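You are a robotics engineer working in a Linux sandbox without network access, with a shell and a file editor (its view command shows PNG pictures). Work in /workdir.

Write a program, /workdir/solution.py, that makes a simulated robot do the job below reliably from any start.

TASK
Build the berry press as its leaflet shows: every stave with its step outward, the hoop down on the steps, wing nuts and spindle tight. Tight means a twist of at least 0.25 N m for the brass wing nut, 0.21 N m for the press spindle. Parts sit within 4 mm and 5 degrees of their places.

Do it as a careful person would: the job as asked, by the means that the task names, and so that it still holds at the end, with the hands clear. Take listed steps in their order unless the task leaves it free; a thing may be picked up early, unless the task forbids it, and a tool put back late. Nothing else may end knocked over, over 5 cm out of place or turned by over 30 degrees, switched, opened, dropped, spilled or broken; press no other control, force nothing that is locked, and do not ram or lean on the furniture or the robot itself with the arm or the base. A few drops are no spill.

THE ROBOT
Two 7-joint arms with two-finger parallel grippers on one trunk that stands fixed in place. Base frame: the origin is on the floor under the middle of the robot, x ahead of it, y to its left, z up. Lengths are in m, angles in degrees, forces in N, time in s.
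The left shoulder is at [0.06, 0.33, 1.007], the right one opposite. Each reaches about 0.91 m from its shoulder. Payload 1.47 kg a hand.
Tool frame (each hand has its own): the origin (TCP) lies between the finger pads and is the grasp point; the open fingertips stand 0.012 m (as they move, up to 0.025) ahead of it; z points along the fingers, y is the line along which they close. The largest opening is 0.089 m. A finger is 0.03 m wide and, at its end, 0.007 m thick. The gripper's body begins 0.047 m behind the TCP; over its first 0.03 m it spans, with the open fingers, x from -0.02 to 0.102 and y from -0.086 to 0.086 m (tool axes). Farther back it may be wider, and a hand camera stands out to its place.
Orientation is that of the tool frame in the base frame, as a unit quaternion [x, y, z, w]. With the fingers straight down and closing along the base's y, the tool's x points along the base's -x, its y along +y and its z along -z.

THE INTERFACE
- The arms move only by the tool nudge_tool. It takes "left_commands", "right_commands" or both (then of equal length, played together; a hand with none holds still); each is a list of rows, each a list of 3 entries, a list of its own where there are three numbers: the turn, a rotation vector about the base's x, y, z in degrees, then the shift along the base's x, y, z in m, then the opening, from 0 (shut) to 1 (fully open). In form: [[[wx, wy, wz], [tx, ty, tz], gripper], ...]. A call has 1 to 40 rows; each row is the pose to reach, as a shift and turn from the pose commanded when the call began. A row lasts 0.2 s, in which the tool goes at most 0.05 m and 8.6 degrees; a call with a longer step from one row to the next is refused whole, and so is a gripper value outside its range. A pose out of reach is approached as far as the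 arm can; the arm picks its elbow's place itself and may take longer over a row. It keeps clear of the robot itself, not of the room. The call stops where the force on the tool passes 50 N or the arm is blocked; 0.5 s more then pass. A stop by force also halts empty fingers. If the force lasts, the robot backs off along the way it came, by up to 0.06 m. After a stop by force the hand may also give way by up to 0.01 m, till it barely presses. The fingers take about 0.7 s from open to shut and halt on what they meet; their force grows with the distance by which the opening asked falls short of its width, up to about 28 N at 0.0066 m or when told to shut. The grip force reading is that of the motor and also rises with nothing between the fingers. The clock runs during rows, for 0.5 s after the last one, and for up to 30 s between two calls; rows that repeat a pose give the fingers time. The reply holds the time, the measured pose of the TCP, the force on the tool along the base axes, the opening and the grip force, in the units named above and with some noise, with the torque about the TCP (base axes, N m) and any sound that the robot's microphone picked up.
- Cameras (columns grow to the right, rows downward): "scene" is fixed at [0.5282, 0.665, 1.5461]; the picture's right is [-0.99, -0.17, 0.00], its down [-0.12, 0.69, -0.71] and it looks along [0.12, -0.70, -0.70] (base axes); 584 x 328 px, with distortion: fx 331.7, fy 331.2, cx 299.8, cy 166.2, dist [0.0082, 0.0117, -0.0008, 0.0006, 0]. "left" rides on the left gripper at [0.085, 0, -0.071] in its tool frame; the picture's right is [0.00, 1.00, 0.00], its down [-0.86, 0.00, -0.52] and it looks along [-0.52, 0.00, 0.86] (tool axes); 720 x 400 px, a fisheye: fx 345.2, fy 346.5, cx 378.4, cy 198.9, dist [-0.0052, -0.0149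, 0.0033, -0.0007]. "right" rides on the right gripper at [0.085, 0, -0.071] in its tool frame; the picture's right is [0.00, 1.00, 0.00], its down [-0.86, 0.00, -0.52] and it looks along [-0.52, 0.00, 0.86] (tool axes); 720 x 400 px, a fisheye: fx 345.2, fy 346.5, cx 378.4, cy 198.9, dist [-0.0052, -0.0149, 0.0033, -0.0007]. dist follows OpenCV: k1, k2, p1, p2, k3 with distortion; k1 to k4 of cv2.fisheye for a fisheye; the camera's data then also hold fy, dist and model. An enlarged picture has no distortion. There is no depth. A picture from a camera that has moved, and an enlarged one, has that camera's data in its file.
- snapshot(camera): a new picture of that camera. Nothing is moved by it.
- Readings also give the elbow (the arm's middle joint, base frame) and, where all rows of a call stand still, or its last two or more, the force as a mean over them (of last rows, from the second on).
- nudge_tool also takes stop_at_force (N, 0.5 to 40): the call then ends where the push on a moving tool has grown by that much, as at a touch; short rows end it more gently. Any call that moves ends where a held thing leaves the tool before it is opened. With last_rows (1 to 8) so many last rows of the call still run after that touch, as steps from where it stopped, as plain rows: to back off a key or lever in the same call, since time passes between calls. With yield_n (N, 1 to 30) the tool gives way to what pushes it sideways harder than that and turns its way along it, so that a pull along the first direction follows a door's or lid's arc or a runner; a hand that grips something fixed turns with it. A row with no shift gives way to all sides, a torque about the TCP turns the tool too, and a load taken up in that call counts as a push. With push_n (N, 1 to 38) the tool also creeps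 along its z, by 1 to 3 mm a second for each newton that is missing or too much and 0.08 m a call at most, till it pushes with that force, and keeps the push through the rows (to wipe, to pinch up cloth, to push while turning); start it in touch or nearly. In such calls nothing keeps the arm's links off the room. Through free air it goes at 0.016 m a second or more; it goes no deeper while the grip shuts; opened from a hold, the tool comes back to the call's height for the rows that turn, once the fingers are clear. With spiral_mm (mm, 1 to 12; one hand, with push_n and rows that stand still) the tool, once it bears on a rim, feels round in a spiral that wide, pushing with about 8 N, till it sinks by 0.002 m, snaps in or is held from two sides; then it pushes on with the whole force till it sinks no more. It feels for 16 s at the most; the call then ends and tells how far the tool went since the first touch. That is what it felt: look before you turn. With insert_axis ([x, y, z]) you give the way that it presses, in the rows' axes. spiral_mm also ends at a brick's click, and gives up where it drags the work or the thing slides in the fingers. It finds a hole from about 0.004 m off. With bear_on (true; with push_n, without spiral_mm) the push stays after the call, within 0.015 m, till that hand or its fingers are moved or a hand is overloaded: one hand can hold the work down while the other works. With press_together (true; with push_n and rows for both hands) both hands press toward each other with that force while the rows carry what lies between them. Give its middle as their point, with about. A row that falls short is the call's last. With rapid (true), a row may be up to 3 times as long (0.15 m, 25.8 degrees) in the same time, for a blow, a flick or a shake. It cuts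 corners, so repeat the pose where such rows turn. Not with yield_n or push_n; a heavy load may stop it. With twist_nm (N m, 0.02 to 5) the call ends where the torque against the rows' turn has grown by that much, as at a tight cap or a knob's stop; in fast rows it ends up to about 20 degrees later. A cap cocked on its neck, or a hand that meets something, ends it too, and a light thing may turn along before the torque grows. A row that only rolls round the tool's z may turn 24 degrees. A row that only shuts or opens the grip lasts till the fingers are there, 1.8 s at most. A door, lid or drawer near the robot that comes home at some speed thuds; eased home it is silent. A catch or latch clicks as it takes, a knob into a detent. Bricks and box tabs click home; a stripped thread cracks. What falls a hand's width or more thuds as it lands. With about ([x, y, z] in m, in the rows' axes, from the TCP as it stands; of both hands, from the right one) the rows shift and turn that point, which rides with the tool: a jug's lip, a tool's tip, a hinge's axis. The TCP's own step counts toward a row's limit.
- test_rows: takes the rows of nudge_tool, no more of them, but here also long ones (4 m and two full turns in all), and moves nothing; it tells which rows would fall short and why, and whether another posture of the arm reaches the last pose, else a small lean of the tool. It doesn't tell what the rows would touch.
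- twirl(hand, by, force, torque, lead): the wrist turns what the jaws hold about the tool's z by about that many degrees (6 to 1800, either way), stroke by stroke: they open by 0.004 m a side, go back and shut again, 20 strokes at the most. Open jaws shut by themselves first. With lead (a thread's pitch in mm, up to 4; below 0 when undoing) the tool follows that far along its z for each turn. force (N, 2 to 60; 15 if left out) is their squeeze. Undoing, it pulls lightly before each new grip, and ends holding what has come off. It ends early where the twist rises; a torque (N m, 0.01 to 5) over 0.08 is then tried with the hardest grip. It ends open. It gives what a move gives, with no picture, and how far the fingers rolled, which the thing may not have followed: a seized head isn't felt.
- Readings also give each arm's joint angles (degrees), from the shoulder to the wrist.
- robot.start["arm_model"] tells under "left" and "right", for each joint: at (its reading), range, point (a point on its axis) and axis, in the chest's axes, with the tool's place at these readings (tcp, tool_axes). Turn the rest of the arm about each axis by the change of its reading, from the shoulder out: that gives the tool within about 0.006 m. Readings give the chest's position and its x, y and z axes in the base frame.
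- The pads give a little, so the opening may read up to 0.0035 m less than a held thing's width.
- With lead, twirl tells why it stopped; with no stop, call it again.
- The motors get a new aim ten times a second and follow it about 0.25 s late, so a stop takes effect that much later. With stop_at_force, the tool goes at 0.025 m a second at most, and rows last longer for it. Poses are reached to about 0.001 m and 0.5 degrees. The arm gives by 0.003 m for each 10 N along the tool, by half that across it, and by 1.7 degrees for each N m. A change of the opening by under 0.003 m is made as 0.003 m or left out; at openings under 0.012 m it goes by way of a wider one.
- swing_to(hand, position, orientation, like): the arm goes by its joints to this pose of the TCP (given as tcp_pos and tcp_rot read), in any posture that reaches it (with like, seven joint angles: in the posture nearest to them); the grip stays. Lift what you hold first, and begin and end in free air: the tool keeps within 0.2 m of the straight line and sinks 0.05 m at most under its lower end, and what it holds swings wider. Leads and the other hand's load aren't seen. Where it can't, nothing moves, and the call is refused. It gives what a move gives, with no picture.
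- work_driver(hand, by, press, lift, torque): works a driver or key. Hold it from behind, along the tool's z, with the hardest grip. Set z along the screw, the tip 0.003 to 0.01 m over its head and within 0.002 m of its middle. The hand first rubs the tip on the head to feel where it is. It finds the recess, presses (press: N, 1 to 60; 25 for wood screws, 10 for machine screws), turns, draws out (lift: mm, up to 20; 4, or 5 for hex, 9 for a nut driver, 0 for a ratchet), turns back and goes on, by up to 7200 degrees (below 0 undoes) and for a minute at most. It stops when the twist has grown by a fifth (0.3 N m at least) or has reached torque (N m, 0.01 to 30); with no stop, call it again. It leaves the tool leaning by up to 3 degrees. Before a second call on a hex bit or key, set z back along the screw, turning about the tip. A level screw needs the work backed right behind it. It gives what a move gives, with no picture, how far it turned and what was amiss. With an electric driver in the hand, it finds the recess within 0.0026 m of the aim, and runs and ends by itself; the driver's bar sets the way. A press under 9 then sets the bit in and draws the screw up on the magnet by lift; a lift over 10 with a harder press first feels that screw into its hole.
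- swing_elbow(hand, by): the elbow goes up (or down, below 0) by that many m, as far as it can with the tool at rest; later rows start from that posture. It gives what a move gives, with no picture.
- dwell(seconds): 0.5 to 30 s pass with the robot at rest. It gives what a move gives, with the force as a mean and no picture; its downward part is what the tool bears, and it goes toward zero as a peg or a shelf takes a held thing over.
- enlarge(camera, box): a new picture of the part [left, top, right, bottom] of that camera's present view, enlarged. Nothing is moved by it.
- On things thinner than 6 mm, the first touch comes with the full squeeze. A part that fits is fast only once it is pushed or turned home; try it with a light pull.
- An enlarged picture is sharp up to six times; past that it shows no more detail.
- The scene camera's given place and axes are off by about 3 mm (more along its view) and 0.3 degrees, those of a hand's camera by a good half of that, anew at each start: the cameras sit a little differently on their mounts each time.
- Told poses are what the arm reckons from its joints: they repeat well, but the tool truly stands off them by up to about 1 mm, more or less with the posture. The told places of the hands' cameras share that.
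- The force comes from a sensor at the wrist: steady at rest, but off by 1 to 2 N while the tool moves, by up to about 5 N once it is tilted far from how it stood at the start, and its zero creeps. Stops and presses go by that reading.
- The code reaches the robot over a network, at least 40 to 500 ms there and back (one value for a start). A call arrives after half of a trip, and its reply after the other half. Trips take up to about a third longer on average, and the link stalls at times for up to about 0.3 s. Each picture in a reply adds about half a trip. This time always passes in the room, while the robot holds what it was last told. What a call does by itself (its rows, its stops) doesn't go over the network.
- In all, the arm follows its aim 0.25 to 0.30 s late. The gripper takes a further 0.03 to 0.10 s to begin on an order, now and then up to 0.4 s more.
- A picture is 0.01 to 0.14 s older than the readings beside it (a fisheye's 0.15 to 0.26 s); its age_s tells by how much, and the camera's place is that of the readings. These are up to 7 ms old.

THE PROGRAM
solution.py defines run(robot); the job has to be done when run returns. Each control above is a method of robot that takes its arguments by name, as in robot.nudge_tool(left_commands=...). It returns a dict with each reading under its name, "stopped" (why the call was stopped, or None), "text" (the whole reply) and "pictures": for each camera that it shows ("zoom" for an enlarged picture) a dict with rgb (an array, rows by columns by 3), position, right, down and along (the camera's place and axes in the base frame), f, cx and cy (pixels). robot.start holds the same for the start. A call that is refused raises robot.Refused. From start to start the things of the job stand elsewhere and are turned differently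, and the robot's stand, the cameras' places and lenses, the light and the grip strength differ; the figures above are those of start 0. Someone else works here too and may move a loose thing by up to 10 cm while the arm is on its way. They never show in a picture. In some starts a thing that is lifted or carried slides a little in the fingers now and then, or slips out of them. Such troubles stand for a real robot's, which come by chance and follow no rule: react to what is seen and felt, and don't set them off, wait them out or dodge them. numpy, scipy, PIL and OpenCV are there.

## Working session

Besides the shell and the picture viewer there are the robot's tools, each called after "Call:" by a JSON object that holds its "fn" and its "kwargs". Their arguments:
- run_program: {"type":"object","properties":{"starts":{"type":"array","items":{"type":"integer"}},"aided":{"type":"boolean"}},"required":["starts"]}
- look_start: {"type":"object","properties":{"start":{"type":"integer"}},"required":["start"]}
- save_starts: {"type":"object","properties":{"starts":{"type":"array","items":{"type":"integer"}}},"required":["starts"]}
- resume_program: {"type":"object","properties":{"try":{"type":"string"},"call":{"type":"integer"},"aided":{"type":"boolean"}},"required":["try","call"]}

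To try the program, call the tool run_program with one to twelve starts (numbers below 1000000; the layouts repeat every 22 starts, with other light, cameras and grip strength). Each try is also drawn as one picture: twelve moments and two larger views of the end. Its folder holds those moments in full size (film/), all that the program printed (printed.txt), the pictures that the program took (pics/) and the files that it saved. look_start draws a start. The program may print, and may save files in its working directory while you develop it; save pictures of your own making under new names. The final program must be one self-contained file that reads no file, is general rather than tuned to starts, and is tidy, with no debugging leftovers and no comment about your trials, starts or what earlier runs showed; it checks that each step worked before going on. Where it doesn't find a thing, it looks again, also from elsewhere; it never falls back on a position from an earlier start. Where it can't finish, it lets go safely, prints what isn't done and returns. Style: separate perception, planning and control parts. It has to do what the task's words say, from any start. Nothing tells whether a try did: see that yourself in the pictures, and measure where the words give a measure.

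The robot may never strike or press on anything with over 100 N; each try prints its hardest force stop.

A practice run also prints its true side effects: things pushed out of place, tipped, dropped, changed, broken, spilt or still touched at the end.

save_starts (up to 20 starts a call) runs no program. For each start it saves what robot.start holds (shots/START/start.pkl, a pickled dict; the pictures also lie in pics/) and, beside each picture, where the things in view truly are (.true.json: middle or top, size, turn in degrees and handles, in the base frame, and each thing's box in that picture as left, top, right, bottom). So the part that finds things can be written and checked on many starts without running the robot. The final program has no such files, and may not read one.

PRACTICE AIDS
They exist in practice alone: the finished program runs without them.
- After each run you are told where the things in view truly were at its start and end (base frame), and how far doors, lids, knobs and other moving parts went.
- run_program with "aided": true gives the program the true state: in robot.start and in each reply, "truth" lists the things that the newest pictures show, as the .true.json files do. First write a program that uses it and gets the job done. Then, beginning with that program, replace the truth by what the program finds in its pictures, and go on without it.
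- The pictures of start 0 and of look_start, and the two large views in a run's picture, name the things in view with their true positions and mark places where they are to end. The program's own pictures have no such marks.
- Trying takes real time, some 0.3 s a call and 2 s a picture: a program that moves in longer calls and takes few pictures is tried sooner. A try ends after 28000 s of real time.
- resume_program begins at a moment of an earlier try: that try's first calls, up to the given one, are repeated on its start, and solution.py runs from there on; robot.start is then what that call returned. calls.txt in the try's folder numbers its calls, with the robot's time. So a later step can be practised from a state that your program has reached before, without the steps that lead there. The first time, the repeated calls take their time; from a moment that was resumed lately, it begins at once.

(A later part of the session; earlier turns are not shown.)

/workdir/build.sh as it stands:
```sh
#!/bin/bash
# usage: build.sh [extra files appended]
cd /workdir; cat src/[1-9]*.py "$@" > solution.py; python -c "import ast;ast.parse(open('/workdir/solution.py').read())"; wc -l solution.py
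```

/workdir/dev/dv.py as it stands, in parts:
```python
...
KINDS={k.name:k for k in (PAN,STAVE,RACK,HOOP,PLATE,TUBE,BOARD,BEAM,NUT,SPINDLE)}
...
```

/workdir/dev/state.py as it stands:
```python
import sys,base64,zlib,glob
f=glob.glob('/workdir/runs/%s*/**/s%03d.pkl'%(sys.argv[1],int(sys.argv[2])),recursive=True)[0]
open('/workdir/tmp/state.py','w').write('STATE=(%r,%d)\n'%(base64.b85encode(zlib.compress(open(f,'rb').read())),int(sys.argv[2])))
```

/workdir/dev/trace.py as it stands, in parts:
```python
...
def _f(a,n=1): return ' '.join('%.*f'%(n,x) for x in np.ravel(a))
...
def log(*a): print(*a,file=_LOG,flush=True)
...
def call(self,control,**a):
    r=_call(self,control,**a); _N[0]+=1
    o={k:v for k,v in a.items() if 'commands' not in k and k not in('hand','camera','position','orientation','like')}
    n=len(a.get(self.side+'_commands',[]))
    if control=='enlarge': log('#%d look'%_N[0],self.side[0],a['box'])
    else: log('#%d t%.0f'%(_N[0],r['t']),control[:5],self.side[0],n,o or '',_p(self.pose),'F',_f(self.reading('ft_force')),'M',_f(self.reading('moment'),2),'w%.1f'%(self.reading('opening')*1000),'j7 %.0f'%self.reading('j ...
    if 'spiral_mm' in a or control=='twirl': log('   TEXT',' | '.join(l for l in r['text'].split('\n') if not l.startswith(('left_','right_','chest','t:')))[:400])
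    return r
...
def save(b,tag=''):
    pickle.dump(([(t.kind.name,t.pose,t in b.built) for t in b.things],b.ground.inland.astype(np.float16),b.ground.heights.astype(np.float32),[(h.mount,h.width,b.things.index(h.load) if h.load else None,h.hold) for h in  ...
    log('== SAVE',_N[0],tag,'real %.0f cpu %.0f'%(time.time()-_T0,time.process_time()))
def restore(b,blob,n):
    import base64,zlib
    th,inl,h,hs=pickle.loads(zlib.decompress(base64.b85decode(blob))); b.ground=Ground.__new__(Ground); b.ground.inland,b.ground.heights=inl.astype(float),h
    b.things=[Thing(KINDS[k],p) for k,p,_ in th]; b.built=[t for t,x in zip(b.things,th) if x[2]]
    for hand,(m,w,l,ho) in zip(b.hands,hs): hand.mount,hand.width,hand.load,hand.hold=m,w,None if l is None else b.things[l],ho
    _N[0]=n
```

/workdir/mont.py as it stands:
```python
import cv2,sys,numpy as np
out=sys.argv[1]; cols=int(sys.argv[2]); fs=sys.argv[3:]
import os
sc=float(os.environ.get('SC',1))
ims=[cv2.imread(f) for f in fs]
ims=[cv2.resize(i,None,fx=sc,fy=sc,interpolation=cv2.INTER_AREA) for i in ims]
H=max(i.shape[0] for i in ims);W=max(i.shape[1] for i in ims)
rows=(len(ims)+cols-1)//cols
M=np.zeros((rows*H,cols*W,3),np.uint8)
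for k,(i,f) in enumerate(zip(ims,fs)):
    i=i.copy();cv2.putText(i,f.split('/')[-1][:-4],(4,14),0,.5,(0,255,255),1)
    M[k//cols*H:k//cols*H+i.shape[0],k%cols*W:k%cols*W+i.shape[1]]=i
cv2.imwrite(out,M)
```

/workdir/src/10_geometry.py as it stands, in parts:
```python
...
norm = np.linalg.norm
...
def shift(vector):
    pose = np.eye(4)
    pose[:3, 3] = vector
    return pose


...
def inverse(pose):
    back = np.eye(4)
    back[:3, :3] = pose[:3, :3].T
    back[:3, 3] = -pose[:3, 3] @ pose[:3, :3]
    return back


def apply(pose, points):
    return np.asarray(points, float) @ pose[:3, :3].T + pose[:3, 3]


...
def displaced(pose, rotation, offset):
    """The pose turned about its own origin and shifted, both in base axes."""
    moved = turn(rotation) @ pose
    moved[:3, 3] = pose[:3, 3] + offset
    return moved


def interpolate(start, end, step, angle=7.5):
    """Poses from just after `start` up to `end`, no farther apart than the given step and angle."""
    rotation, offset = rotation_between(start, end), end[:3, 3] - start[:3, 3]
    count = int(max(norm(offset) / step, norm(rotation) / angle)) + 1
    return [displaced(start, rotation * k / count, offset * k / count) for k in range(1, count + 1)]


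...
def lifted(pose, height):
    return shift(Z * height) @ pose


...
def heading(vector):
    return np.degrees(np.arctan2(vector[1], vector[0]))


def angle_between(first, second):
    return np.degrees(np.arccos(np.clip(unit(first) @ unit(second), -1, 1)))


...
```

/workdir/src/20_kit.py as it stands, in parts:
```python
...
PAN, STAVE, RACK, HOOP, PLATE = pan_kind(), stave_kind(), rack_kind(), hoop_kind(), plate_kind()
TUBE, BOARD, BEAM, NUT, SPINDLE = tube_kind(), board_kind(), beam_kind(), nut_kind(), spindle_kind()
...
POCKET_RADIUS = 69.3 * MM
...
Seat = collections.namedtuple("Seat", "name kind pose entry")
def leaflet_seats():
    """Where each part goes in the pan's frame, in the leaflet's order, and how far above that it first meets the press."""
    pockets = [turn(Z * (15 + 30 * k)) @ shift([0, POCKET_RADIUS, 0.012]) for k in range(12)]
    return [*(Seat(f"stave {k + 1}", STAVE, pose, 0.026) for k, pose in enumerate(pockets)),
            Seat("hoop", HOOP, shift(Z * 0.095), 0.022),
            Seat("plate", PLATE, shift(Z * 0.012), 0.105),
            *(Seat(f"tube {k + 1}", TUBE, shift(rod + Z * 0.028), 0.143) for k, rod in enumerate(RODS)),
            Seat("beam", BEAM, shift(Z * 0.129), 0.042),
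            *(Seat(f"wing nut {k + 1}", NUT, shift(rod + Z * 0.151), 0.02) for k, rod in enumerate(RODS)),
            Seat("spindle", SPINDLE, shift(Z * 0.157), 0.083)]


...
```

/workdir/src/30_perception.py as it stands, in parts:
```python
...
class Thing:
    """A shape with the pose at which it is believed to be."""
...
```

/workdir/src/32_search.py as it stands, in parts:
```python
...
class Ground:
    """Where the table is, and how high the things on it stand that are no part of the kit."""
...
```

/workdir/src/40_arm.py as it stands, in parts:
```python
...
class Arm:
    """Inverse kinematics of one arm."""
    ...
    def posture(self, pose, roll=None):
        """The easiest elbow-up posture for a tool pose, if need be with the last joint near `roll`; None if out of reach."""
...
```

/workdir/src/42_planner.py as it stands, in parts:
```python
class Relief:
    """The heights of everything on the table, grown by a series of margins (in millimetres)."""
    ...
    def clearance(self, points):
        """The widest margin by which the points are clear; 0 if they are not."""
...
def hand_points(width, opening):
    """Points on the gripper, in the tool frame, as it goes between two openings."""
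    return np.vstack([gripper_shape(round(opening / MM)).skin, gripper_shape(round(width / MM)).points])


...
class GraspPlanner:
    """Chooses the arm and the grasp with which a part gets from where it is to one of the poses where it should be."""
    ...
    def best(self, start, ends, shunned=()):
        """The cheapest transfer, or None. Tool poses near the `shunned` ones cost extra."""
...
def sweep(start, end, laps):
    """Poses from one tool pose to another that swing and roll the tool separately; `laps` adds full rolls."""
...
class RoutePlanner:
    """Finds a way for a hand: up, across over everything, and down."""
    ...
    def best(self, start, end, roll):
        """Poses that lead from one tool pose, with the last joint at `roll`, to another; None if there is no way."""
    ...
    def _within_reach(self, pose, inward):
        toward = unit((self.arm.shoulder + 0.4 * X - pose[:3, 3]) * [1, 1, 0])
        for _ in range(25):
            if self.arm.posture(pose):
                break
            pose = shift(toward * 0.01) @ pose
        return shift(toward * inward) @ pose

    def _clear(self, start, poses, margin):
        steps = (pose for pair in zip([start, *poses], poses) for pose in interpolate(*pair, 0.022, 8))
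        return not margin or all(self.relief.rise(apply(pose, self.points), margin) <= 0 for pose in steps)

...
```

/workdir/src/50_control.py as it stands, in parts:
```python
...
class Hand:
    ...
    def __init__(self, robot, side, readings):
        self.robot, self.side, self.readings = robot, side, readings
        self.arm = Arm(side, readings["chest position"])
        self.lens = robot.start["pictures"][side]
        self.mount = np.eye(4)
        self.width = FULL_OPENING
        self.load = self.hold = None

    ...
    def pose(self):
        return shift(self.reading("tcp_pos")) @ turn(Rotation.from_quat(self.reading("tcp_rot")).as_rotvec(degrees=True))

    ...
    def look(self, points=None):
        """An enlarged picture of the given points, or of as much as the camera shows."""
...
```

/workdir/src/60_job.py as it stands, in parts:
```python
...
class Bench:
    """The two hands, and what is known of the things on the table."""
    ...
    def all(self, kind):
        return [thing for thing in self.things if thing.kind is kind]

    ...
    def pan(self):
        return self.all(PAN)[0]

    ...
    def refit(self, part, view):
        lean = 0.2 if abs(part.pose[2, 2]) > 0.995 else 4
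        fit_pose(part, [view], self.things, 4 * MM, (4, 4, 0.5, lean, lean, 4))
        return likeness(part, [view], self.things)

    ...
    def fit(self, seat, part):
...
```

```bash
cd /workdir; tail -n +31 runs/013_start23/log.txt | cut -c1-300;  head -4 runs/013_start23/printed.txt; grep -A14 "refit pan" runs/013_start24/log.txt | head -16| cut -c1-200; tail -5 runs/013_start24/log.txt;  head -5 runs/013_start24/printed.txt
```

```text
#28 t90 nudge r 20  (725.5 29.5 851.5 y43.7 t37.5) F -0.6 1.6 1.2 M -0.26 0.00 -0.15 w60.1 j7 -28 
#29 look r [320, 0, 720, 400]
    refit pan (777.3 -16.1 740.0 y-91.0 t0.1) moved 0.5 0.1 -0.6 rot 0.1 0.1 0.1 score 0.83 TRUTH d -0.2 -0.1 0.5 dyaw -0.0 tilt 0
#30 t92 nudge r 2  (725.9 30.6 852.1 y43.7 t37.5) F -0.5 1.4 1.2 M -0.25 0.02 -0.14 w29.9 j7 -28 
#31 t96 nudge r 3 {'stop_at_force': 7} (725.3 29.9 791.1 y44.1 t37.7) F -0.4 1.1 1.2 M -0.20 0.02 -0.11 w29.9 j7 -30 
#32 t97 nudge r 2  (724.9 29.7 791.5 y43.9 t37.8) F -1.4 0.8 1.8 M -0.17 -0.02 -0.45 w21.6 j7 -30 
#33 t99 nudge r 3  (721.6 27.6 791.7 y45.3 t38.2) F 8.8 4.8 1.2 M -0.14 0.17 -0.33 w21.6 j7 -32 
#34 t101 nudge r 4  (712.2 23.3 792.1 y48.1 t37.9) F 10.8 4.5 1.0 M -0.25 -0.17 0.13 w21.6 j7 -35 
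#35 t102 nudge r 3  (704.4 20.1 792.9 y50.2 t37.8) F 13.0 3.8 1.0 M -0.02 -0.21 0.29 w22.0 j7 -37 
#36 t104 nudge r 5  (691.4 14.9 794.0 y53.0 t37.8) F 13.9 3.1 0.2 M -0.24 -0.49 0.23 w21.6 j7 -41 
#37 t107 nudge r 10  (665.2 5.2 795.7 y59.2 t38.2) F 18.1 4.2 5.1 M -0.12 -0.30 -0.04 w22.0 j7 -48 
#38 t111 nudge r 14  (621.0 -10.1 798.0 y68.6 t38.2) F 20.3 4.9 9.3 M -0.07 -0.52 -0.08 w22.3 j7 -57 
#39 t115 nudge r 18  (563.3 -30.2 798.8 y78.8 t37.5) F 22.8 7.2 14.1 M -0.05 -0.89 -0.20 w23.0 j7 -65 
#40 t118 nudge r 10  (532.5 -41.2 798.4 y82.2 t37.9) F 23.2 7.9 15.1 M 0.05 -0.78 -0.20 w23.0 j7 -71 
#41 t120 nudge r 6 {'yield_n': 2} (532.9 -40.8 798.5 y81.9 t37.0) F 1.2 0.0 0.7 M -0.09 -0.22 -0.35 w23.0 j7 -70 
#42 t122 nudge r 2  (530.6 -39.3 797.6 y82.4 t37.1) F -1.9 0.9 -0.1 M -0.09 -0.23 -0.19 w29.2 j7 -70 
#43 t124 nudge r 4  (529.9 -39.4 858.2 y81.9 t37.1) F -1.7 0.5 -0.1 M -0.05 -0.21 -0.18 w29.2 j7 -68 
#44 t129 nudge r 21  (529.9 -99.9 1051.5 y-0.1 t39.4) F 1.4 1.4 1.7 M -0.17 0.32 -0.15 w88.6 j7 63 
#45 look r [178, 0, 578, 400]
    refit pan (603.4 -40.7 740.0 y-58.6 t0.1) moved -0.0 -0.0 0.0 rot 0.1 -0.0 0.0 score 0.90 TRUTH d 0.2 0.2 0.5 dyaw 0.4 tilt 0
#46 t134 nudge r 12  (479.6 -420.2 1049.2 y-0.1 t10.1) F 0.4 0.2 0.4 M -0.03 0.06 -0.02 w88.6 j7 14 
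#47 t140 nudge l 10  (659.8 130.5 789.2 y-20.1 t0.1) F -0.2 -0.2 -1.3 M 0.04 -0.05 -0.01 w32.0 j7 7 
#48 t142 nudge l 12 {'stop_at_force': 4} (660.6 130.1 768.5 y-20.1 t0.0) F 0.5 -0.3 -0.5 M -0.04 -0.07 -0.01 w32.0 j7 8 stopped in row 10 (left hand): the force on the tool changed by as much as was asked; the commanded pose now lies on the row's line, as far 
#49 t144 nudge l 2  (660.6 130.1 768.5 y-20.1 t0.0) F 0.0 -0.2 0.3 M 0.02 -0.01 0.00 w45.7 j7 8 
#50 t146 nudge l 5  (660.1 130.5 828.5 y-20.1 t0.0) F 0.0 -0.2 0.3 M 0.04 0.00 0.00 w45.7 j7 6 
== SAVE 50 pan real 175 cpu 42
#51 t150 nudge l 10  (630.9 337.2 894.9 y0.0 t0.4) F 0.4 0.0 -0.2 M 0.00 0.05 0.00 w59.8 j7 3 
#52 look l [278, 89, 478, 289]
    refit stave (630.9 337.0 747.8 y-0.3 t0.0) moved -0.4 -0.2 0.0 rot -0.0 -0.0 -0.1 score 0.91 TRUTH d -0.2 -0.1 0.3 dyaw -0.3 tilt 0
#53 t152 nudge l 2  (630.9 336.3 894.6 y-0.3 t0.0) F 0.1 0.0 0.2 M 0.02 0.03 0.00 w27.7 j7 3 
#54 t155 nudge l 3 {'stop_at_force': 7} (630.7 337.1 835.0 y-0.3 t0.0) F -0.3 0.0 0.4 M 0.02 -0.03 0.00 w27.7 j7 4 
#55 t156 nudge l 2  (630.7 337.1 835.0 y-0.3 t0.0) F -0.2 -0.2 0.2 M 0.04 -0.03 0.00 w14.0 j7 4 
#56 t158 nudge l 5  (630.7 336.7 864.8 y-0.3 t0.0) F -0.2 -0.3 -0.3 M 0.05 -0.04 0.01 w14.0 j7 3 
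#57 t163 nudge l 15  (651.1 9.5 880.5 y-43.4 t0.4) F 0.1 0.2 0.3 M 0.00 -0.01 -0.01 w14.0 j7 -6 
#58 look l [178, 0, 578, 400]
    register pan (602.9 -41.0 740.2 y-58.6 t0.1) moved -0.5 -0.3 0.2 rot -0.0 0.0 0.0 score 0.94 TRUTH d -0.3 -0.2 0.7 dyaw 0.4 tilt 0
    measure stave (651.9 9.6 793.3 y-43.3 t0.3) moved 0.2 -0.0 -0.0 rot -0.2 -0.1 0.0 score 0.86 TRUTH d 0.6 -0.5 -0.2 dyaw -0.3 tilt 0
#59 t165 nudge l 2  (650.0 9.0 870.5 y-43.9 t0.5) F -0.2 0.0 -0.4 M 0.01 -0.02 0.00 w14.0 j7 -7 
#60 t168 nudge l 13 {'stop_at_force': 5} (651.1 8.7 843.1 y-43.9 t0.3) F 0.0 -0.2 0.5 M 0.03 0.00 -0.01 w14.0 j7 -6 stopped in row 12 (left hand): the force on the tool changed by as much as was asked; the commanded pose now lies on the row's line, as far 
#61 t170 nudge l 2  (651.1 8.7 843.0 y-43.9 t0.4) F 0.1 0.0 0.0 M 0.01 0.00 -0.01 w28.1 j7 -6 
#62 t172 nudge l 5  (651.0 8.8 902.9 y-43.9 t0.3) F -0.2 0.1 0.3 M -0.01 -0.03 -0.01 w28.1 j7 -8 
#63 look l [178, 0, 578, 400]
    refit stave (651.0 8.9 752.4 y-44.2 t0.1) moved 0.3 -0.2 0.0 rot 0.0 0.0 -0.6 score 0.85 TRUTH d -0.1 -0.2 -4.1 dyaw -0.2 tilt 0
== SAVE 63 stave 1 real 200 cpu 43
#64 t176 nudge l 12  (570.2 337.3 895.0 y0.2 t0.3) F -0.2 -0.1 0.2 M 0.03 -0.05 -0.01 w60.1 j7 2 
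#65 look l [279, 82, 479, 282]
    refit stave (574.9 336.9 748.1 y-0.1 t0.1) moved -0.6 -0.2 0.0 rot 0.0 -0.0 -0.0 score 0.93 TRUTH d -0.2 -0.0 0.6 dyaw -0.1 tilt 0
#66 t178 nudge l 2  (570.2 337.2 895.0 y0.2 t0.3) F -0.5 -0.2 -0.1 M 0.02 -0.08 -0.01 w28.1 j7 2 
#67 t182 nudge l 3 {'stop_at_force': 7} (569.4 336.7 835.3 y-0.6 t0.2) F -0.2 -0.3 -0.2 M 0.07 -0.04 -0.01 w28.1 j7 2 
#68 t184 nudge l 2  (569.4 336.7 835.3 y-0.6 t0.2) F -0.1 0.1 0.2 M 0.02 -0.02 -0.01 w14.0 j7 2 
#69 t185 nudge l 5  (569.1 336.7 865.1 y-0.6 t0.2) F -0.5 -0.2 -0.1 M 0.05 -0.06 -0.02 w14.0 j7 1 
#70 t190 nudge l 15  (613.7 27.8 879.9 y-14.0 t0.5) F 0.1 0.2 -0.2 M -0.01 0.02 -0.02 w14.0 j7 23 
#71 look l [178, 0, 578, 400]
    register pan (603.1 -41.0 740.4 y-58.6 t0.1) moved 0.3 0.0 0.2 rot -0.0 0.0 0.0 score 0.96 TRUTH d -0.0 -0.1 0.9 dyaw 0.4 tilt 0
    measure stave (618.9 26.5 792.7 y-13.5 t0.1) moved 0.3 0.1 0.1 rot -0.1 -0.1 0.0 score 0.93 TRUTH d 0.0 0.6 -0.8 dyaw 0.5 tilt 0
#72 t192 nudge l 2  (614.2 27.4 871.5 y-14.0 t0.4) F 0.3 -0.5 -0.3 M 0.06 0.04 0.01 w14.0 j7 23 
#73 t195 nudge l 14 {'stop_at_force': 5} (614.3 27.5 843.2 y-14.0 t0.4) F -0.4 0.0 0.4 M -0.01 -0.02 0.00 w14.0 j7 24 stopped in row 13 (left hand): the force on the tool changed by as much as was asked; the commanded pose now lies on the row's line, as far 
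#74 t197 nudge l 2  (614.3 27.5 843.1 y-14.0 t0.4) F 0.0 -0.2 0.2 M 0.04 0.01 -0.01 w28.1 j7 24 
#75 t199 nudge l 5  (613.6 26.9 903.2 y-14.0 t0.4) F -0.3 -0.1 0.0 M 0.00 -0.04 -0.01 w28.1 j7 22 
#76 look l [178, 0, 578, 400]
    refit stave (618.2 27.0 752.6 y-13.9 t0.1) moved -1.2 0.7 0.1 rot 0.0 -0.0 -0.3 score 0.90 TRUTH d -1.8 0.9 -3.9 dyaw 0.1 tilt 0
== SAVE 76 stave 2 real 227 cpu 45
#77 t203 nudge l 10  (573.1 289.6 895.2 y0.1 t8.0) F -0.1 -0.2 0.1 M 0.03 -0.01 -0.02 w60.1 j7 7 
#78 look l [274, 60, 484, 270]
    refit stave (574.7 289.0 748.0 y-0.0 t0.1) moved -0.5 -0.2 0.0 rot 0.0 -0.0 -0.3 score 0.94 TRUTH d -0.3 0.0 0.5 dyaw -0.0 tilt 0
#79 t205 nudge l 2  (571.9 288.8 895.3 y0.1 t7.3) F -0.1 -0.2 0.4 M 0.03 -0.03 -0.01 w28.1 j7 7 
#80 t209 nudge l 3 {'stop_at_force': 7} (571.9 288.9 835.5 y-0.3 t7.2) F 0.2 -0.5 0.2 M 0.06 0.03 -0.02 w28.1 j7 8 
#81 t210 nudge l 2  (572.1 288.9 835.7 y-0.3 t7.7) F -0.5 0.0 0.4 M 0.01 -0.02 -0.02 w14.0 j7 8 
#82 t212 nudge l 5  (571.8 289.1 865.9 y-0.3 t7.6) F -0.4 0.0 0.0 M 0.02 -0.07 -0.01 w14.0 j7 8 
#83 t216 nudge l 14  (580.9 24.7 880.4 y16.3 t7.5) F 0.2 0.1 -0.1 M -0.01 0.03 0.00 w14.0 j7 50 
#84 look l [178, 0, 578, 400]
    register pan (603.1 -41.7 740.7 y-58.6 t0.1) moved 0.0 -0.6 0.3 rot -0.0 0.0 0.0 score 0.91 TRUTH d -0.0 -0.8 1.2 dyaw 0.4 tilt 0
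    measure stave (583.5 26.0 792.8 y16.6 t0.2) moved -0.1 -0.0 0.1 rot -0.0 0.0 -0.0 score 0.53 TRUTH d -0.7 1.1 -0.7 dyaw 0.6 tilt 0
#85 t218 nudge l 2  (581.7 22.5 871.6 y16.1 t7.5) F 0.0 -0.2 0.1 M 0.04 0.00 0.00 w14.0 j7 50 
#86 t220 nudge l 14 {'stop_at_force': 5} (581.3 23.2 861.4 y16.3 t7.7) F -0.5 1.3 -0.1 M 0.08 -0.04 0.02 w14.0 j7 50 stopped in row 6 (left hand): the force on the tool changed by as much as was asked; the commanded pose now lies on the row's line, as far a
#87 t229 nudge l 3 {'push_n': 8, 'spiral_mm': 4, 'insert_axis': [0, 0, -1]} (578.4 25.8 843.4 y15.8 t6.9) F 0.7 -0.3 -0.3 M -0.04 0.01 0.06 w14.0 j7 49 stopped in row 3 (left hand): it sank and bears again, or is held from two sides; the commanded pose is now the measured one
   TEXT left joints allow a turn about the tool's z of: [250.0, -140.0] | the left tool went since the first touch: [-0.0027, 0.0026, 0.0] | stopped in row 3 (left hand): it sank and bears again, or is held from two sides; the commanded pose is now the measured one
#88 t230 nudge l 2  (578.4 25.9 843.5 y15.8 t7.0) F 0.1 0.0 0.1 M 0.01 0.01 0.00 w28.1 j7 49 
#89 t232 nudge l 4  (578.5 26.3 903.7 y15.8 t7.0) F 0.1 -0.2 0.2 M 0.04 0.01 -0.01 w28.1 j7 49 
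#90 look l [178, 0, 578, 400]
    refit stave (582.3 25.1 752.9 y16.3 t0.1) moved -1.3 0.3 0.1 rot 0.0 0.0 -0.1 score 0.93 TRUTH d -1.8 -0.0 -3.6 dyaw 0.3 tilt 0
== SAVE 90 stave 3 real 264 cpu 46
[[ 6.05109065e-01  7.96142417e-01 -5.20975760e-04  6.01501513e-01]
 [-7.96142587e-01  6.05108951e-01 -3.71022852e-04 -4.58026014e-02]
 [ 1.98600658e-05  6.39280280e-04  9.99999795e-01  7.40633967e-01]
 [ 0.00000000e+00  0.00000000e+00  0.00000000e+00  1.00000000e+00]]
    refit pan (745.9 65.0 739.8 y-89.2 t0.3) moved -0.8 -0.2 -1.4 rot 0.1 -0.1 0.0 score 0.84 TRUTH d -0.0 -0.3 0.2 dyaw -0.2 tilt 0
#30 t88 nudge r 2  (693.1 109.9 852.1 y45.7 t37.4) F -0.4 -0.5 0.2 M -0.01 -0.09 -0.05 w30.1 j7 -14 
#31 t91 nudge r 3 {'stop_at_force': 7} (692.3 109.2 791.2 y45.9 t37.9) F -0.5 -0.4 0.2 M -0.01 -0.10 -0.05 w30.1 j7 -16 
#32 t92 nudge r 2  (692.0 109.3 791.2 y45.9 t37.9) F -1.3 -0.5 0.3 M 0.03 -0.18 -0.05 w22.0 j7 -16 
#33 t94 nudge r 3  (689.2 107.3 791.4 y47.3 t38.4) F 7.6 4.5 -1.5 M 0.01 -0.22 -0.12 w21.7 j7 -18 
#34 t95 nudge r 4  (680.4 101.6 791.7 y50.3 t38.0) F 10.7 4.2 0.2 M 0.13 -0.18 0.04 w21.7 j7 -21 
#35 t97 nudge r 3  (673.0 98.1 793.2 y52.2 t37.4) F 13.6 2.7 -3.9 M 0.03 -0.34 0.31 w21.7 j7 -23 
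#36 t98 nudge r 5  (661.1 93.2 794.5 y55.2 t38.4) F 16.5 0.6 -0.4 M 0.05 -0.22 0.02 w21.7 j7 -26 
#37 t101 nudge r 10  (630.6 82.9 797.0 y61.9 t37.8) F 18.3 0.6 4.5 M 0.04 -0.40 -0.09 w22.0 j7 -33 
#38 t104 nudge r 14  (586.7 67.2 798.7 y71.4 t38.0) F 22.0 3.7 8.6 M 0.07 -0.55 -0.05 w22.4 j7 -42 
#39 t108 nudge r 14  (541.5 50.1 799.7 y79.1 t38.0) F 23.9 5.1 12.7 M 0.08 -0.65 0.01 w23.1 j7 -48 
#40 t110 nudge r 6 {'yield_n': 2} (541.9 50.6 799.6 y78.8 t36.7) F 2.5 -0.3 1.1 M -0.11 -0.16 -0.23 w23.1 j7 -48 
#41 t111 nudge r 2  (538.8 51.6 798.6 y78.8 t36.6) F 0.4 -0.9 0.8 M -0.03 -0.06 -0.05 w30.1 j7 -48 
#42 t113 nudge r 5  (538.3 52.2 858.3 y78.8 t36.6) F -0.2 -0.6 0.4 M -0.01 -0.05 -0.05 w30.1 j7 -47 
#43 t118 nudge r 21  (529.5 -12.6 1051.0 y0.2 t39.5) F -1.0 -0.4 -0.4 M 0.00 -0.21 0.00 w88.6 j7 52 
--
#112 t279 nudge l 2  (576.6 85.0 843.7 y17.7 t7.6) F -0.4 -0.1 -0.1 M 0.01 -0.04 0.02 w28.0 j7 41 
#113 t281 nudge l 4  (576.4 84.0 903.8 y17.7 t7.6) F -0.3 0.0 -0.1 M 0.01 -0.02 0.00 w28.0 j7 42 
#114 look l [178, 0, 578, 400]
    refit stave (577.5 86.4 753.2 y16.7 t0.2) moved -2.0 -0.2 0.1 rot 0.0 -0.0 -1.1 score 0.94 TRUTH d -1.5 -0.7 -3.3 dyaw -1.3 tilt 0
== SAVE 114 stave 3 real 350 cpu 63
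[[ 5.50208077e-01  8.35023396e-01 -2.64580164e-03  6.08799536e-01]
 [-8.35027549e-01  5.50206249e-01 -1.44083116e-03  3.95273030e-02]
 [ 2.52608863e-04  3.00207420e-03  9.99995462e-01  7.41108387e-01]
 [ 0.00000000e+00  0.00000000e+00  0.00000000e+00  1.00000000e+00]]
[[ 5.37837591e-01  8.43047566e-01  1.23587531e-03  6.03833704e-01]
```

```bash
cd /workdir
python - <<'E'
s=open('src/20_kit.py').read()
s=s.replace("shift([0, POCKET_RADIUS, 0.012])","shift([0, POCKET_RADIUS, 0.0165])").replace("STAVE, pose, 0.026)","STAVE, pose, 0.0215)").replace("HOOP, shift(Z * 0.095), 0.022","HOOP, shift(Z * 0.0995), 0.022").replace("PLATE, shift(Z * 0.012), 0.105","PLATE, shift(Z * 0.0165), 0.105")
open('src/20_kit.py','w').write(s)
s=open('dev/trace.py').read()
s=s.replace("""    n=len(a.get(self.side+'_commands',[]))
""","""    n=len(a.get(self.side+'_commands',[])); E=''
    if n and not r['stopped'] and set(o)<={'stop_at_force'} and getattr(self,'_aim',None) is not None:
        w,t,_=a[self.side+'_commands'][-1]; self._aim=displaced(self._aim,w,t); E='e '+_f((self.pose-self._aim)[:3,3]*1000)
    elif control!='enlarge': self._aim=self.pose
""")
s=s.replace("(r['stopped'] or '')[:140])","E,(r['stopped'] or '').split('): ')[-1][:45])")
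open('dev/trace.py','w').write(s)
E
cat > dev/t2.py <<'E'
def run(robot):
    b=Bench(robot); restore(b,*STATE)
    for t in b.built: t.pose=lifted(t.pose,.0045)
    try:
        seats=leaflet_seats(); st=sorted([s for s in b.all(STAVE) if s not in b.built],key=lambda s:-s.pose[1,3])
        for k,s in enumerate(seats[3:12]):
            v=st.pop(0 if k in(0,1,8) else -1); b.fit(s,v); save(b,s.name)
        h=b.all(HOOP)[0]; b.fit(Seat('hoop',HOOP,shift(Z*.116),.006),h); h.pose=b.pan.pose@seats[12].pose;  b.refit(h,b.hands[0].look()); save(b,'hoop')
        for s,v in zip(seats[13:17],[b.all(PLATE)[0],*b.all(TUBE),b.all(BEAM)[0]]):
            if s.kind is PLATE: s=s._replace(pose=lifted(s.pose,.003))
            b.fit(s,v); save(b,s.name)
    except Exception: log(traceback.format_exc())
    print(' '*3000)
E
python dev/state.py 013_start23 90; sed -i 's|        self.lens = robot.start\["pictures"\]\[side\]|        self.lens = robot.start["pictures"].get(side) or dict(rgb=np.zeros((400, 720)), f=345.2, cx=378.4, cy=198.9)  # RESUME|' src/50_control.py; ./build.sh dev/trace.py tmp/state.py dev/t2.py; tail -2 runs/013_start23/calls.txt | cut -c1-200
```

```text
1505 solution.py
89 231.8 s nudge_tool
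90 232.2 s enlarge
```

Call:
{"fn": "resume_program", "kwargs": {"try": "013_start23", "call": 90, "aided": true}}

```text
start 23: the program ran to its end; ended at 450 s after 82 calls; force stops 0; side effects: press stave is still touched; picture: runs/014_start23/film.png
truly, at the start (base frame, m): berry press pan middle [0.768, -0.016, 0.825], turned -91.0 degrees; oak stave middle [0.575, 0.337, 0.8], turned 0.0 degrees; oak stave middle [0.575, 0.289, 0.8], turned 0.0 degrees; oak stave middle [0.575, 0.241, 0.8], turned 0.0 degrees; oak stave middle [0.631, 0.337, 0.8], turned 0.0 degrees; oak stave middle [0.631, 0.289, 0.8], turned 0.0 degrees; oak stave middle [0.631, 0.241, 0.8], turned 0.0 degrees; oak stave middle [0.543, -0.179, 0.8], turned -179.0 degrees; oak stave middle [0.544, -0.227, 0.8], turned -179.0 degrees; oak stave middle [0.544, -0.275, 0.8], turned -179.0 degrees; oak stave middle [0.599, -0.178, 0.8], turned -179.0 degrees; oak stave middle [0.6, -0.226, 0.8], turned -179.0 degrees; oak stave middle [0.6, -0.274, 0.8], turned -179.0 degrees; steel hoop middle [0.777, 0.239, 0.748], turned -109.0 degrees; round pressing plate middle [0.725, -0.229, 0.766], turned 177.0 degrees; oak cross beam middle [0.591, 0.036, 0.754], turned -81.0 degrees
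truly, at the end (base frame, m): berry press pan middle [0.595, -0.046, 0.825], turned -59.0 degrees; oak stave middle [0.62, 0.026, 0.809], turned -14.0 degrees; oak stave middle [0.584, 0.025, 0.809], turned 16.0 degrees; oak stave middle [0.574, 0.243, 0.8], turned 0.0 degrees; oak stave middle [0.651, 0.009, 0.809], turned -44.0 degrees; oak stave middle [0.553, 0.006, 0.809], turned 46.0 degrees; oak stave middle [0.536, -0.025, 0.809], turned 76.0 degrees; oak stave middle [0.544, -0.179, 0.831], turned -179.0 degrees; oak stave middle [0.587, -0.109, 0.809], turned 166.0 degrees; oak stave middle [0.537, -0.061, 0.808], turned 106.0 degrees; oak stave middle [0.599, -0.178, 0.8], turned -179.0 degrees; oak stave middle [0.623, -0.108, 0.809], turned -164.0 degrees; oak stave middle [0.556, -0.091, 0.809], turned 136.0 degrees; steel hoop middle [0.777, 0.239, 0.748], turned -109.0 degrees; round pressing plate middle [0.725, -0.229, 0.766], turned 177.0 degrees; oak cross beam middle [0.661, 0.13, 0.754], turned -20.0 degrees
```

```bash
cd /workdir; d=$(ls -d runs/014*); sed -n 1,28p $d/log.txt | sed 's/ M [-0-9. ]*w/ w/' | cut -c1-170; grep -c spiral $d/log.txt; grep -A100 "stave 12" $d/log.txt | sed 's/ M [-0-9. ]*w/ w/' | cut -c1-170; tail -8 $d/log.txt | cut -c1-200
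```

```text
#91 t237 nudge l 12  (623.3 289.8 894.1 y-0.0 t7.6) F 0.2 0.0 0.0 w60.1 j7 8  
#92 look l [281, 96, 481, 296]
    refit stave (630.8 289.2 748.0 y-0.2 t0.0) moved -0.3 0.1 0.0 rot -0.0 -0.0 -0.3 score 0.91 TRUTH d -0.2 0.2 0.5 dyaw -0.2 tilt 0
#93 t239 nudge l 2  (624.3 289.2 894.3 y0.1 t7.6) F 0.3 0.1 0.1 w28.1 j7 9 e 0.5 -0.1 0.2 
#94 t242 nudge l 3 {'stop_at_force': 7} (624.0 289.1 834.1 y-0.5 t7.6) F 0.1 -0.1 -0.4 w28.1 j7 10 e 0.7 -0.2 0.1 
#95 t244 nudge l 2  (624.2 289.2 834.5 y-0.4 t7.3) F 0.5 0.3 0.5 w14.0 j7 9 e 0.9 -0.1 0.5 
#96 t246 nudge l 5  (623.3 288.6 863.9 y-0.4 t7.4) F 0.1 -0.1 -0.1 w14.0 j7 8 e 0.0 -0.7 -0.1 
#97 t251 nudge l 17  (548.0 2.0 880.3 y46.1 t7.3) F 0.2 0.0 -0.4 w14.0 j7 94 e 0.1 -0.2 -0.0 
#98 look l [178, 0, 578, 400]
    register pan (603.3 -41.4 740.6 y-58.7 t0.1) moved 0.2 0.4 -0.1 rot -0.0 0.0 -0.2 score 0.88 TRUTH d 0.1 -0.4 1.1 dyaw 0.3 tilt 0
    measure stave (552.6 6.7 793.8 y46.5 t0.1) moved -0.1 0.1 -0.1 rot -0.1 -0.1 0.0 score 0.88 TRUTH d -0.3 -0.3 0.3 dyaw 0.5 tilt 0
#99 t253 nudge l 2  (548.7 1.5 870.1 y46.1 t7.3) F 0.1 0.0 0.0 w14.0 j7 94 e 0.4 -0.4 -0.1 
#100 t256 nudge l 12 {'stop_at_force': 5} (548.6 1.4 842.7 y46.1 t7.3) F 0.0 0.2 0.7 w14.0 j7 95  the force on the tool changed by as much as w
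#101 t258 nudge l 2  (548.6 1.4 842.7 y46.1 t7.3) F 0.0 0.1 0.3 w28.1 j7 95 e 0.0 0.0 0.0 
#102 t260 nudge l 5  (548.3 1.2 902.9 y46.1 t7.3) F 0.1 -0.1 -0.1 w28.1 j7 93 e -0.3 -0.2 0.2 
== SAVE 102 stave 4 real 235 cpu 3
#103 t267 nudge l 26  (605.5 176.2 963.1 y-118.4 t2.2) F 0.1 -0.1 -0.1 w60.1 j7 -91 e 0.3 0.3 0.4 
#104 t270 nudge l 12  (625.9 240.9 894.0 y179.7 t0.2) F 0.0 0.0 0.1 w60.1 j7 -155 e 0.2 -0.0 -0.4 
#105 look l [278, 98, 478, 298]
    refit stave (631.2 241.2 747.9 y-0.2 t0.0) moved 0.1 0.0 0.0 rot 0.0 0.0 -0.1 score 0.94 TRUTH d 0.2 0.2 0.4 dyaw -0.2 tilt 0
#106 t272 nudge l 2  (626.1 241.3 894.2 y179.7 t0.4) F 0.3 -0.2 0.1 w28.1 j7 -155 e 0.0 0.1 -0.2 
#107 t276 nudge l 3 {'stop_at_force': 7} (626.3 241.1 834.3 y179.9 t0.3) F 0.1 0.2 0.2 w28.1 j7 -152 e 0.1 0.0 -0.7 
#108 t277 nudge l 2  (626.4 241.2 834.6 y179.9 t0.3) F 0.4 0.0 0.3 w14.0 j7 -152 e 0.2 0.1 -0.4 
#109 t279 nudge l 5  (626.3 240.5 865.4 y179.9 t0.1) F 0.2 -0.8 -0.2 w7.9 j7 -154 e 0.1 -0.6 0.4 
#110 t285 nudge l 20  (535.5 -28.8 878.6 y-103.5 t0.4) F 2.1 -0.2 -1.0 w7.9 j7 -52 e 0.5 0.5 -1.4 
#111 look l [178, 0, 578, 400]
    register pan (603.0 -40.8 740.2 y-58.6 t0.1) moved -0.2 0.5 -0.4 rot -0.0 0.0 0.1 score 0.93 TRUTH d -0.1 0.1 0.7 dyaw 0.4 tilt 0
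    measure stave (536.9 -24.5 791.8 y76.4 t0.4) moved 0.0 -0.0 -0.0 rot 0.1 -0.0 -0.0 score 0.34 TRUTH d 1.5 -0.3 20.3 dyaw 0.4 tilt 1
2
                                        ~~~~~^^^^^
  File "solution.py", line 1431, in fit
    self.travel(hand, lifted(transfer.end, seat.entry + 0.015) @ inverse(hand.hold))
    ~~~~~~~~~~~^^^^^^^^^^^^^^^^^^^^^^^^^^^^^^^^^^^^^^^^^^^^^^^^^^^^^^^^^^^^^^^^^^^^^
  File "solution.py", line 1312, in travel
    raise Setback("no way")
<run_path>.Setback: no way
```

```bash
cd /workdir; cat > dev/lg.sh <<'E'
#!/bin/bash
# lg.sh RUN from to
f=$(ls -d /workdir/runs/$1*|head -1)/log.txt
awk -v a=$2 -v b=${3:-99999} '/^#/{n=substr($1,2)+0} n>=a&&n<=b' $f | grep -v "^#[0-9]* look" | sed "s/ nudge//; s/{'stop_at_force': \([0-9.]*\)}/g\1/; s/the force on the tool changed by as much as w/TOUCH/" | if [ -z "$M" ]; then sed 's/ M [-0-9. ]*w/ w/'; else cat; fi | cut -c1-${W:-165}
E
chmod +x dev/lg.sh; dev/lg.sh 014 112 117; grep -E "measure|spiral|SAVE" runs/014*/log.txt | cut -c1-150 | tail -n +5; dev/lg.sh 014 167 172 | head -9; grep -o " e [-0-9. ]*" runs/014*/log.txt | awk '{for(i=2;i<5;i++){s[i]+=$i^2; if($i^2>m[i])m[i]=$i^2}n++}END{for(i=2;i<5;i++)print sqrt(s[i]/n),sqrt(m[i])}'; SC=0.8 python mont.py tmp/m.png 3 runs/014*/o098_measure.jpg runs/014*/o111_measure.jpg runs/014*/o105_refit.jpg
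```

```text
#112 t287 l 2  (535.3 -30.1 872.2 y-103.5 t0.2) F 2.7 -0.3 0.6 w7.9 j7 -52 e 1.0 -0.3 0.9 
#113 t289 l 13 g5 (534.8 -30.3 863.8 y-103.6 t0.4) F 2.4 -0.5 -0.2 w7.9 j7 -51  TOUCH
#114 t306 l 3 {'push_n': 8, 'spiral_mm': 4, 'insert_axis': [0, 0, -1]} (535.4 -30.7 863.4 y-103.7 t1.4) F 8.0 -0.4 8.8 w8.3 j7 -52  
   TEXT left joints allow a turn about the tool's z of: [140.0, -250.0] | the left tool went since the first touch: [-0.0007, 0.0, -0.0004]
#115 t308 l 2  (535.5 -30.7 863.3 y-103.7 t1.4) F 0.2 0.1 -0.1 w28.4 j7 -52 e 0.1 0.0 -0.1 
#116 t310 l 5  (528.5 -30.9 915.8 y-104.2 t3.1) F 0.2 -0.1 -0.2 w28.4 j7 -55 e -6.9 -0.2 -7.6 
== SAVE 116 stave 5 real 292 cpu 5
#117 t316 l 21  (480.1 420.4 1049.5 y0.3 t9.9) F 0.4 0.1 0.0 w28.4 j7 -18 e -6.8 0.2 -8.1 
== SAVE 116 stave 5 real 292 cpu 5
    measure stave (536.1 -58.6 793.0 y106.4 t1.2) moved -0.2 0.5 0.2 rot 0.9 0.2 0.0 score 0.78 TRUTH d 0.4 1.3 0.4 dyaw 0.4 tilt 1
== SAVE 129 stave 6 real 321 cpu 6
    measure stave (555.4 -91.6 793.5 y136.5 t0.1) moved -0.2 -0.1 0.3 rot -0.1 -0.2 -0.0 score 0.85 TRUTH d 0.3 0.5 -0.0 dyaw 0.5 tilt 0
== SAVE 141 stave 7 real 347 cpu 7
    measure stave (584.5 -107.5 793.0 y166.4 t1.2) moved -0.7 0.1 0.6 rot 0.2 0.9 -0.0 score 0.79 TRUTH d -1.4 0.4 -0.5 dyaw 0.4 tilt 0
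#152 t409 nudge r 3 {'push_n': 8, 'spiral_mm': 4, 'insert_axis': [0, 0, -1]} (595.6 -112.8 840.4 y-13.4 t13.9) F -1.9 3.1 5.6 M 0.29 -0.01 -0.04 w14.0
== SAVE 154 stave 8 real 403 cpu 9
    measure stave (622.1 -108.0 793.4 y-163.7 t0.4) moved -0.1 -0.1 0.2 rot 0.1 -0.3 -0.0 score 0.67 TRUTH d -1.2 0.8 1.9 dyaw 0.3 tilt 1
== SAVE 166 stave 9 real 427 cpu 11
#167 t441 r 9  (549.6 -178.8 893.8 y1.3 t7.6) F -0.5 -0.5 -0.3 w60.1 j7 -9 e 0.1 -0.1 -0.5 
    refit stave (542.8 -178.8 748.2 y-179.1 t0.0) moved 0.2 -0.2 0.0 rot -0.0 0.0 -0.3 score 0.94 TRUTH d -0.3 0.2 0.7 dyaw -0.1 tilt 0
#169 t443 r 2  (549.7 -178.6 894.1 y0.8 t7.6) F -0.5 -0.7 -0.1 w28.1 j7 -9 e 0.0 -0.0 -0.2 
#170 t447 r 3 g7 (549.1 -178.8 834.1 y0.8 t7.6) F -0.4 -0.5 -0.2 w28.1 j7 -11 e -0.6 -0.1 -0.5 
#171 t448 r 2  (549.1 -178.7 834.3 y0.8 t7.6) F -0.6 -0.4 -0.4 w14.0 j7 -11 e -0.6 -0.0 -0.3 
#172 t450 r 5  (550.1 -178.6 864.6 y0.8 t7.6) F -0.5 -0.4 -1.0 w14.0 j7 -10 e 0.4 0.1 -0.0 
Traceback (most recent call last):
  File "solution.py", line 1499, in run
    v=st.pop(0 if k in(0,1,8) else -1); b.fit(s,v); save(b,s.name)
1.39582 6.9
1.11477 3.6
2.21398 8.1
```

View /workdir/tmp/m.png

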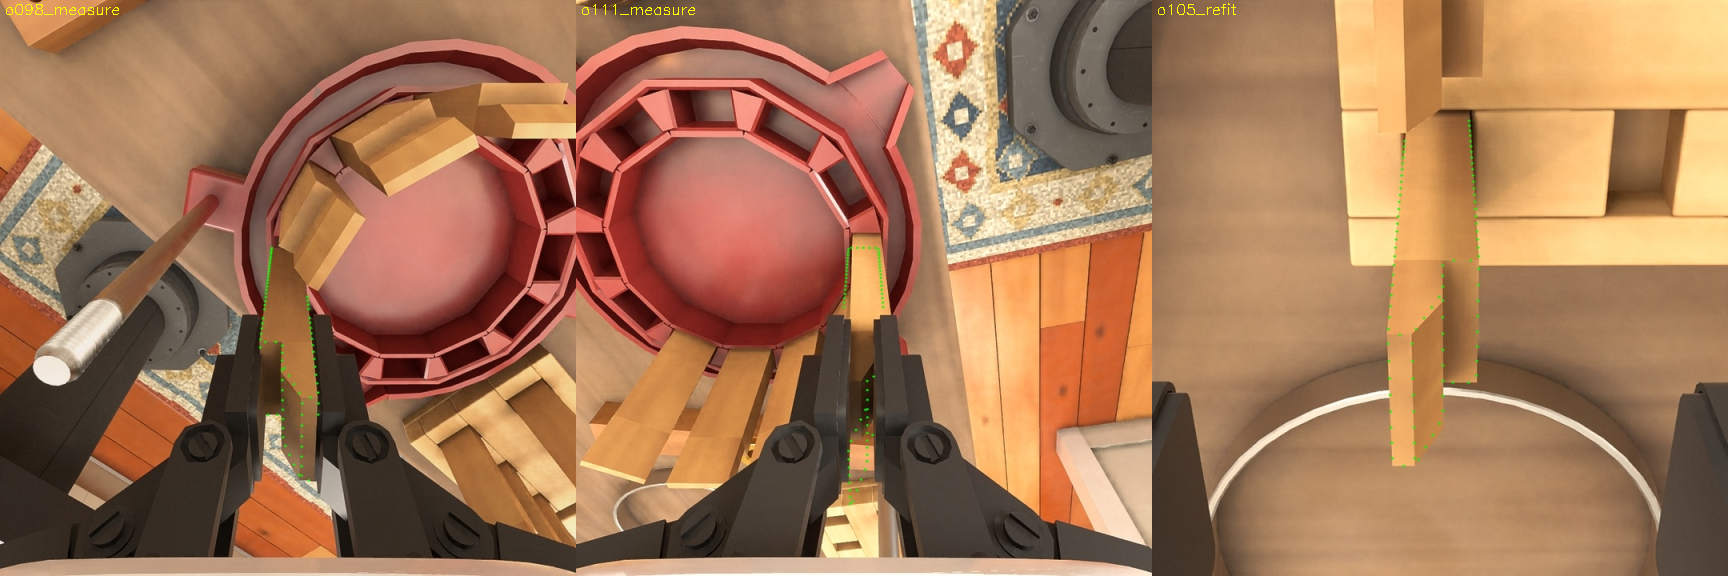

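```bash
cd /workdir; cat >> dev/dv.py <<'E'
ARMS=[Arm('left',[0,0,1.007]),Arm('right',[0,0,1.007])]
def state(run,n):
    import pickle
    th,inl,h,hs=pickle.load(open(glob.glob(f'/workdir/runs/{run}*/s{n:03d}.pkl')[0],'rb')); g=Ground.__new__(Ground); g.inland,g.heights=inl.astype(float),h
    return [Thing(KINDS[x[0]],x[1]) for x in th],g,hs
def tp(p): return np.round(p[:3,3]*1000).tolist(),round(float(heading(p[:3,0]))),round(float(angle_between(p[:3,2],-Z)))
E
cat > tmp/a.py <<'E'
exec(open('/workdir/dev/dv.py').read())
th,g,hs=state('014',166); pan=th[0]; v=min(th,key=lambda t:norm(t.middle-[.543,-.179,.8])); s=leaflet_seats()[9]
r=Relief(g,[t for t in th if t is not v]); t=GraspPlanner(r,ARMS,STAVE,.036).best(v.pose,[pan.pose@s.pose])
a,b=lifted(t.start@t.grasp.tool,.03),lifted(t.end@t.grasp.tool,.036); print(tp(a),tp(b),t.arm.posture(a).joints,t.arm.posture(b).joints)
pts=np.vstack([hand_points(.014,.014),apply(inverse(t.grasp.tool),STAVE.shape.skin)]); rp=RoutePlanner(r,t.arm,pts)
print([r.clearance(apply(p,pts)) for p in(a,b)])
for h in (.06,.1,.14):
  for laps in (0,1,-1):
    f,l=rp._within_reach(lifted(a,h),0),rp._within_reach(lifted(b,h),0); roll=-10; out=[]
    for p in sweep(f,l,laps):
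        q=t.arm.posture(p,roll); out.append(None if q is None else int(q.joints[6])); roll=q.joints[6] if q else roll
    print(h,laps,tp(f),tp(l),rp._clear(f,sweep(f,l,laps),20),out[::2])
E
python tmp/a.py
```

```text
([550.0, -178.0, 864.0], 1, 7) ([658.0, -84.0, 879.0], 46, 7) [  9.84583966  19.94792806   7.27819644 107.55098455  -0.52791639
  59.84023306  16.        ] [ 26.33962328  47.45338471  -5.21947517  60.97616795   0.91688088
  78.51911338 -24.        ]
[12, 5]
0.06 0 ([550.0, -178.0, 924.0], 1, 7) ([658.0, -84.0, 939.0], 46, 7) False [8, 0, -12, -24]
0.06 1 ([550.0, -178.0, 924.0], 1, 7) ([658.0, -84.0, 939.0], 46, 7) False [8, -4, -20, -32, -48, -60, -72, -84, -100, -112, -124, -136, -148, -160, -168, -168, None, None, None, None, None, None, None, None, None, None, None, None, None]
0.06 -1 ([550.0, -178.0, 924.0], 1, 7) ([658.0, -84.0, 939.0], 46, 7) False [20, 36, 52, 64, 80, 92, 104, 116, 132, 144, 156, 168, 168, None, None, None, None, None, None, None, None, None, None]
0.1 0 ([550.0, -178.0, 964.0], 1, 7) ([658.0, -84.0, 979.0], 46, 7) True [8, 0, -12, -24]
0.1 1 ([550.0, -178.0, 964.0], 1, 7) ([658.0, -84.0, 979.0], 46, 7) True [8, -4, -20, -32, -48, -60, -72, -84, -100, -112, -124, -136, -148, -160, -168, -168, None, None, None, None, None, None, None, None, None, None, None, None, None]
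0.1 -1 ([550.0, -178.0, 964.0], 1, 7) ([658.0, -84.0, 979.0], 46, 7) True [24, 36, 52, 64, 80, 92, 104, 120, 132, 144, 156, 168, 168, None, None, None, None, None, None, None, None, None, None]
0.14 0 ([550.0, -178.0, 1004.0], 1, 7) ([645.0, -100.0, 1019.0], 46, 7) True [8, 0, -12, -24]
0.14 1 ([550.0, -178.0, 1004.0], 1, 7) ([645.0, -100.0, 1019.0], 46, 7) True [8, -4, -20, -32, -48, -60, -72, -88, -100, -112, -124, -136, -148, -160, -168, -168, None, None, None, None, None, None, None, None, None, None, None, None, None]
0.14 -1 ([550.0, -178.0, 1004.0], 1, 7) ([645.0, -100.0, 1019.0], 46, 7) True [24, 36, 52, 64, 80, 92, 104, 120, 132, 144, 156, 168, 168, None, None, None, None, None, None, None, None, None, None]
```

```bash
cd /workdir; head -6 tmp/a.py > tmp/b.py; cat >> tmp/b.py <<'E'
print(rp.best(a,b,-10) is None)
for h in (.08,.1,.12):
    f,l=rp._within_reach(lifted(a,h),0),rp._within_reach(lifted(b,h),0); print(h,tp(l),rp._clear(f,sweep(f,l,0),20),[r.clearance(apply(p,pts)) for p in interpolate(a,f,.02)],[r.clearance(apply(p,pts)) for p in interpolate(l,b,.02)],[t.arm.posture(p,-24) is not None for p in interpolate(l,b,.02)])
E
python tmp/b.py
```

```text
([550.0, -178.0, 864.0], 1, 7) ([658.0, -84.0, 879.0], 46, 7) [  9.84583966  19.94792806   7.27819644 107.55098455  -0.52791639
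  59.84023306  16.        ] [ 26.33962328  47.45338471  -5.21947517  60.97616795   0.91688088
  78.51911338 -24.        ]
[12, 5]
False
0.08 ([658.0, -84.0, 959.0], 46, 7) False [20, 20, 20, 20] [5, 5, 5, 5] [True, True, True, True]
0.1 ([658.0, -84.0, 979.0], 46, 7) True [20, 20, 20, 20, 20] [8, 5, 5, 5, 5] [True, True, True, True, True]
0.12 ([652.0, -92.0, 999.0], 46, 7) True [20, 20, 20, 20, 20, 20, 20] [20, 12, 3, 3, 5, 5, 5] [True, True, True, True, True, True, True]
```

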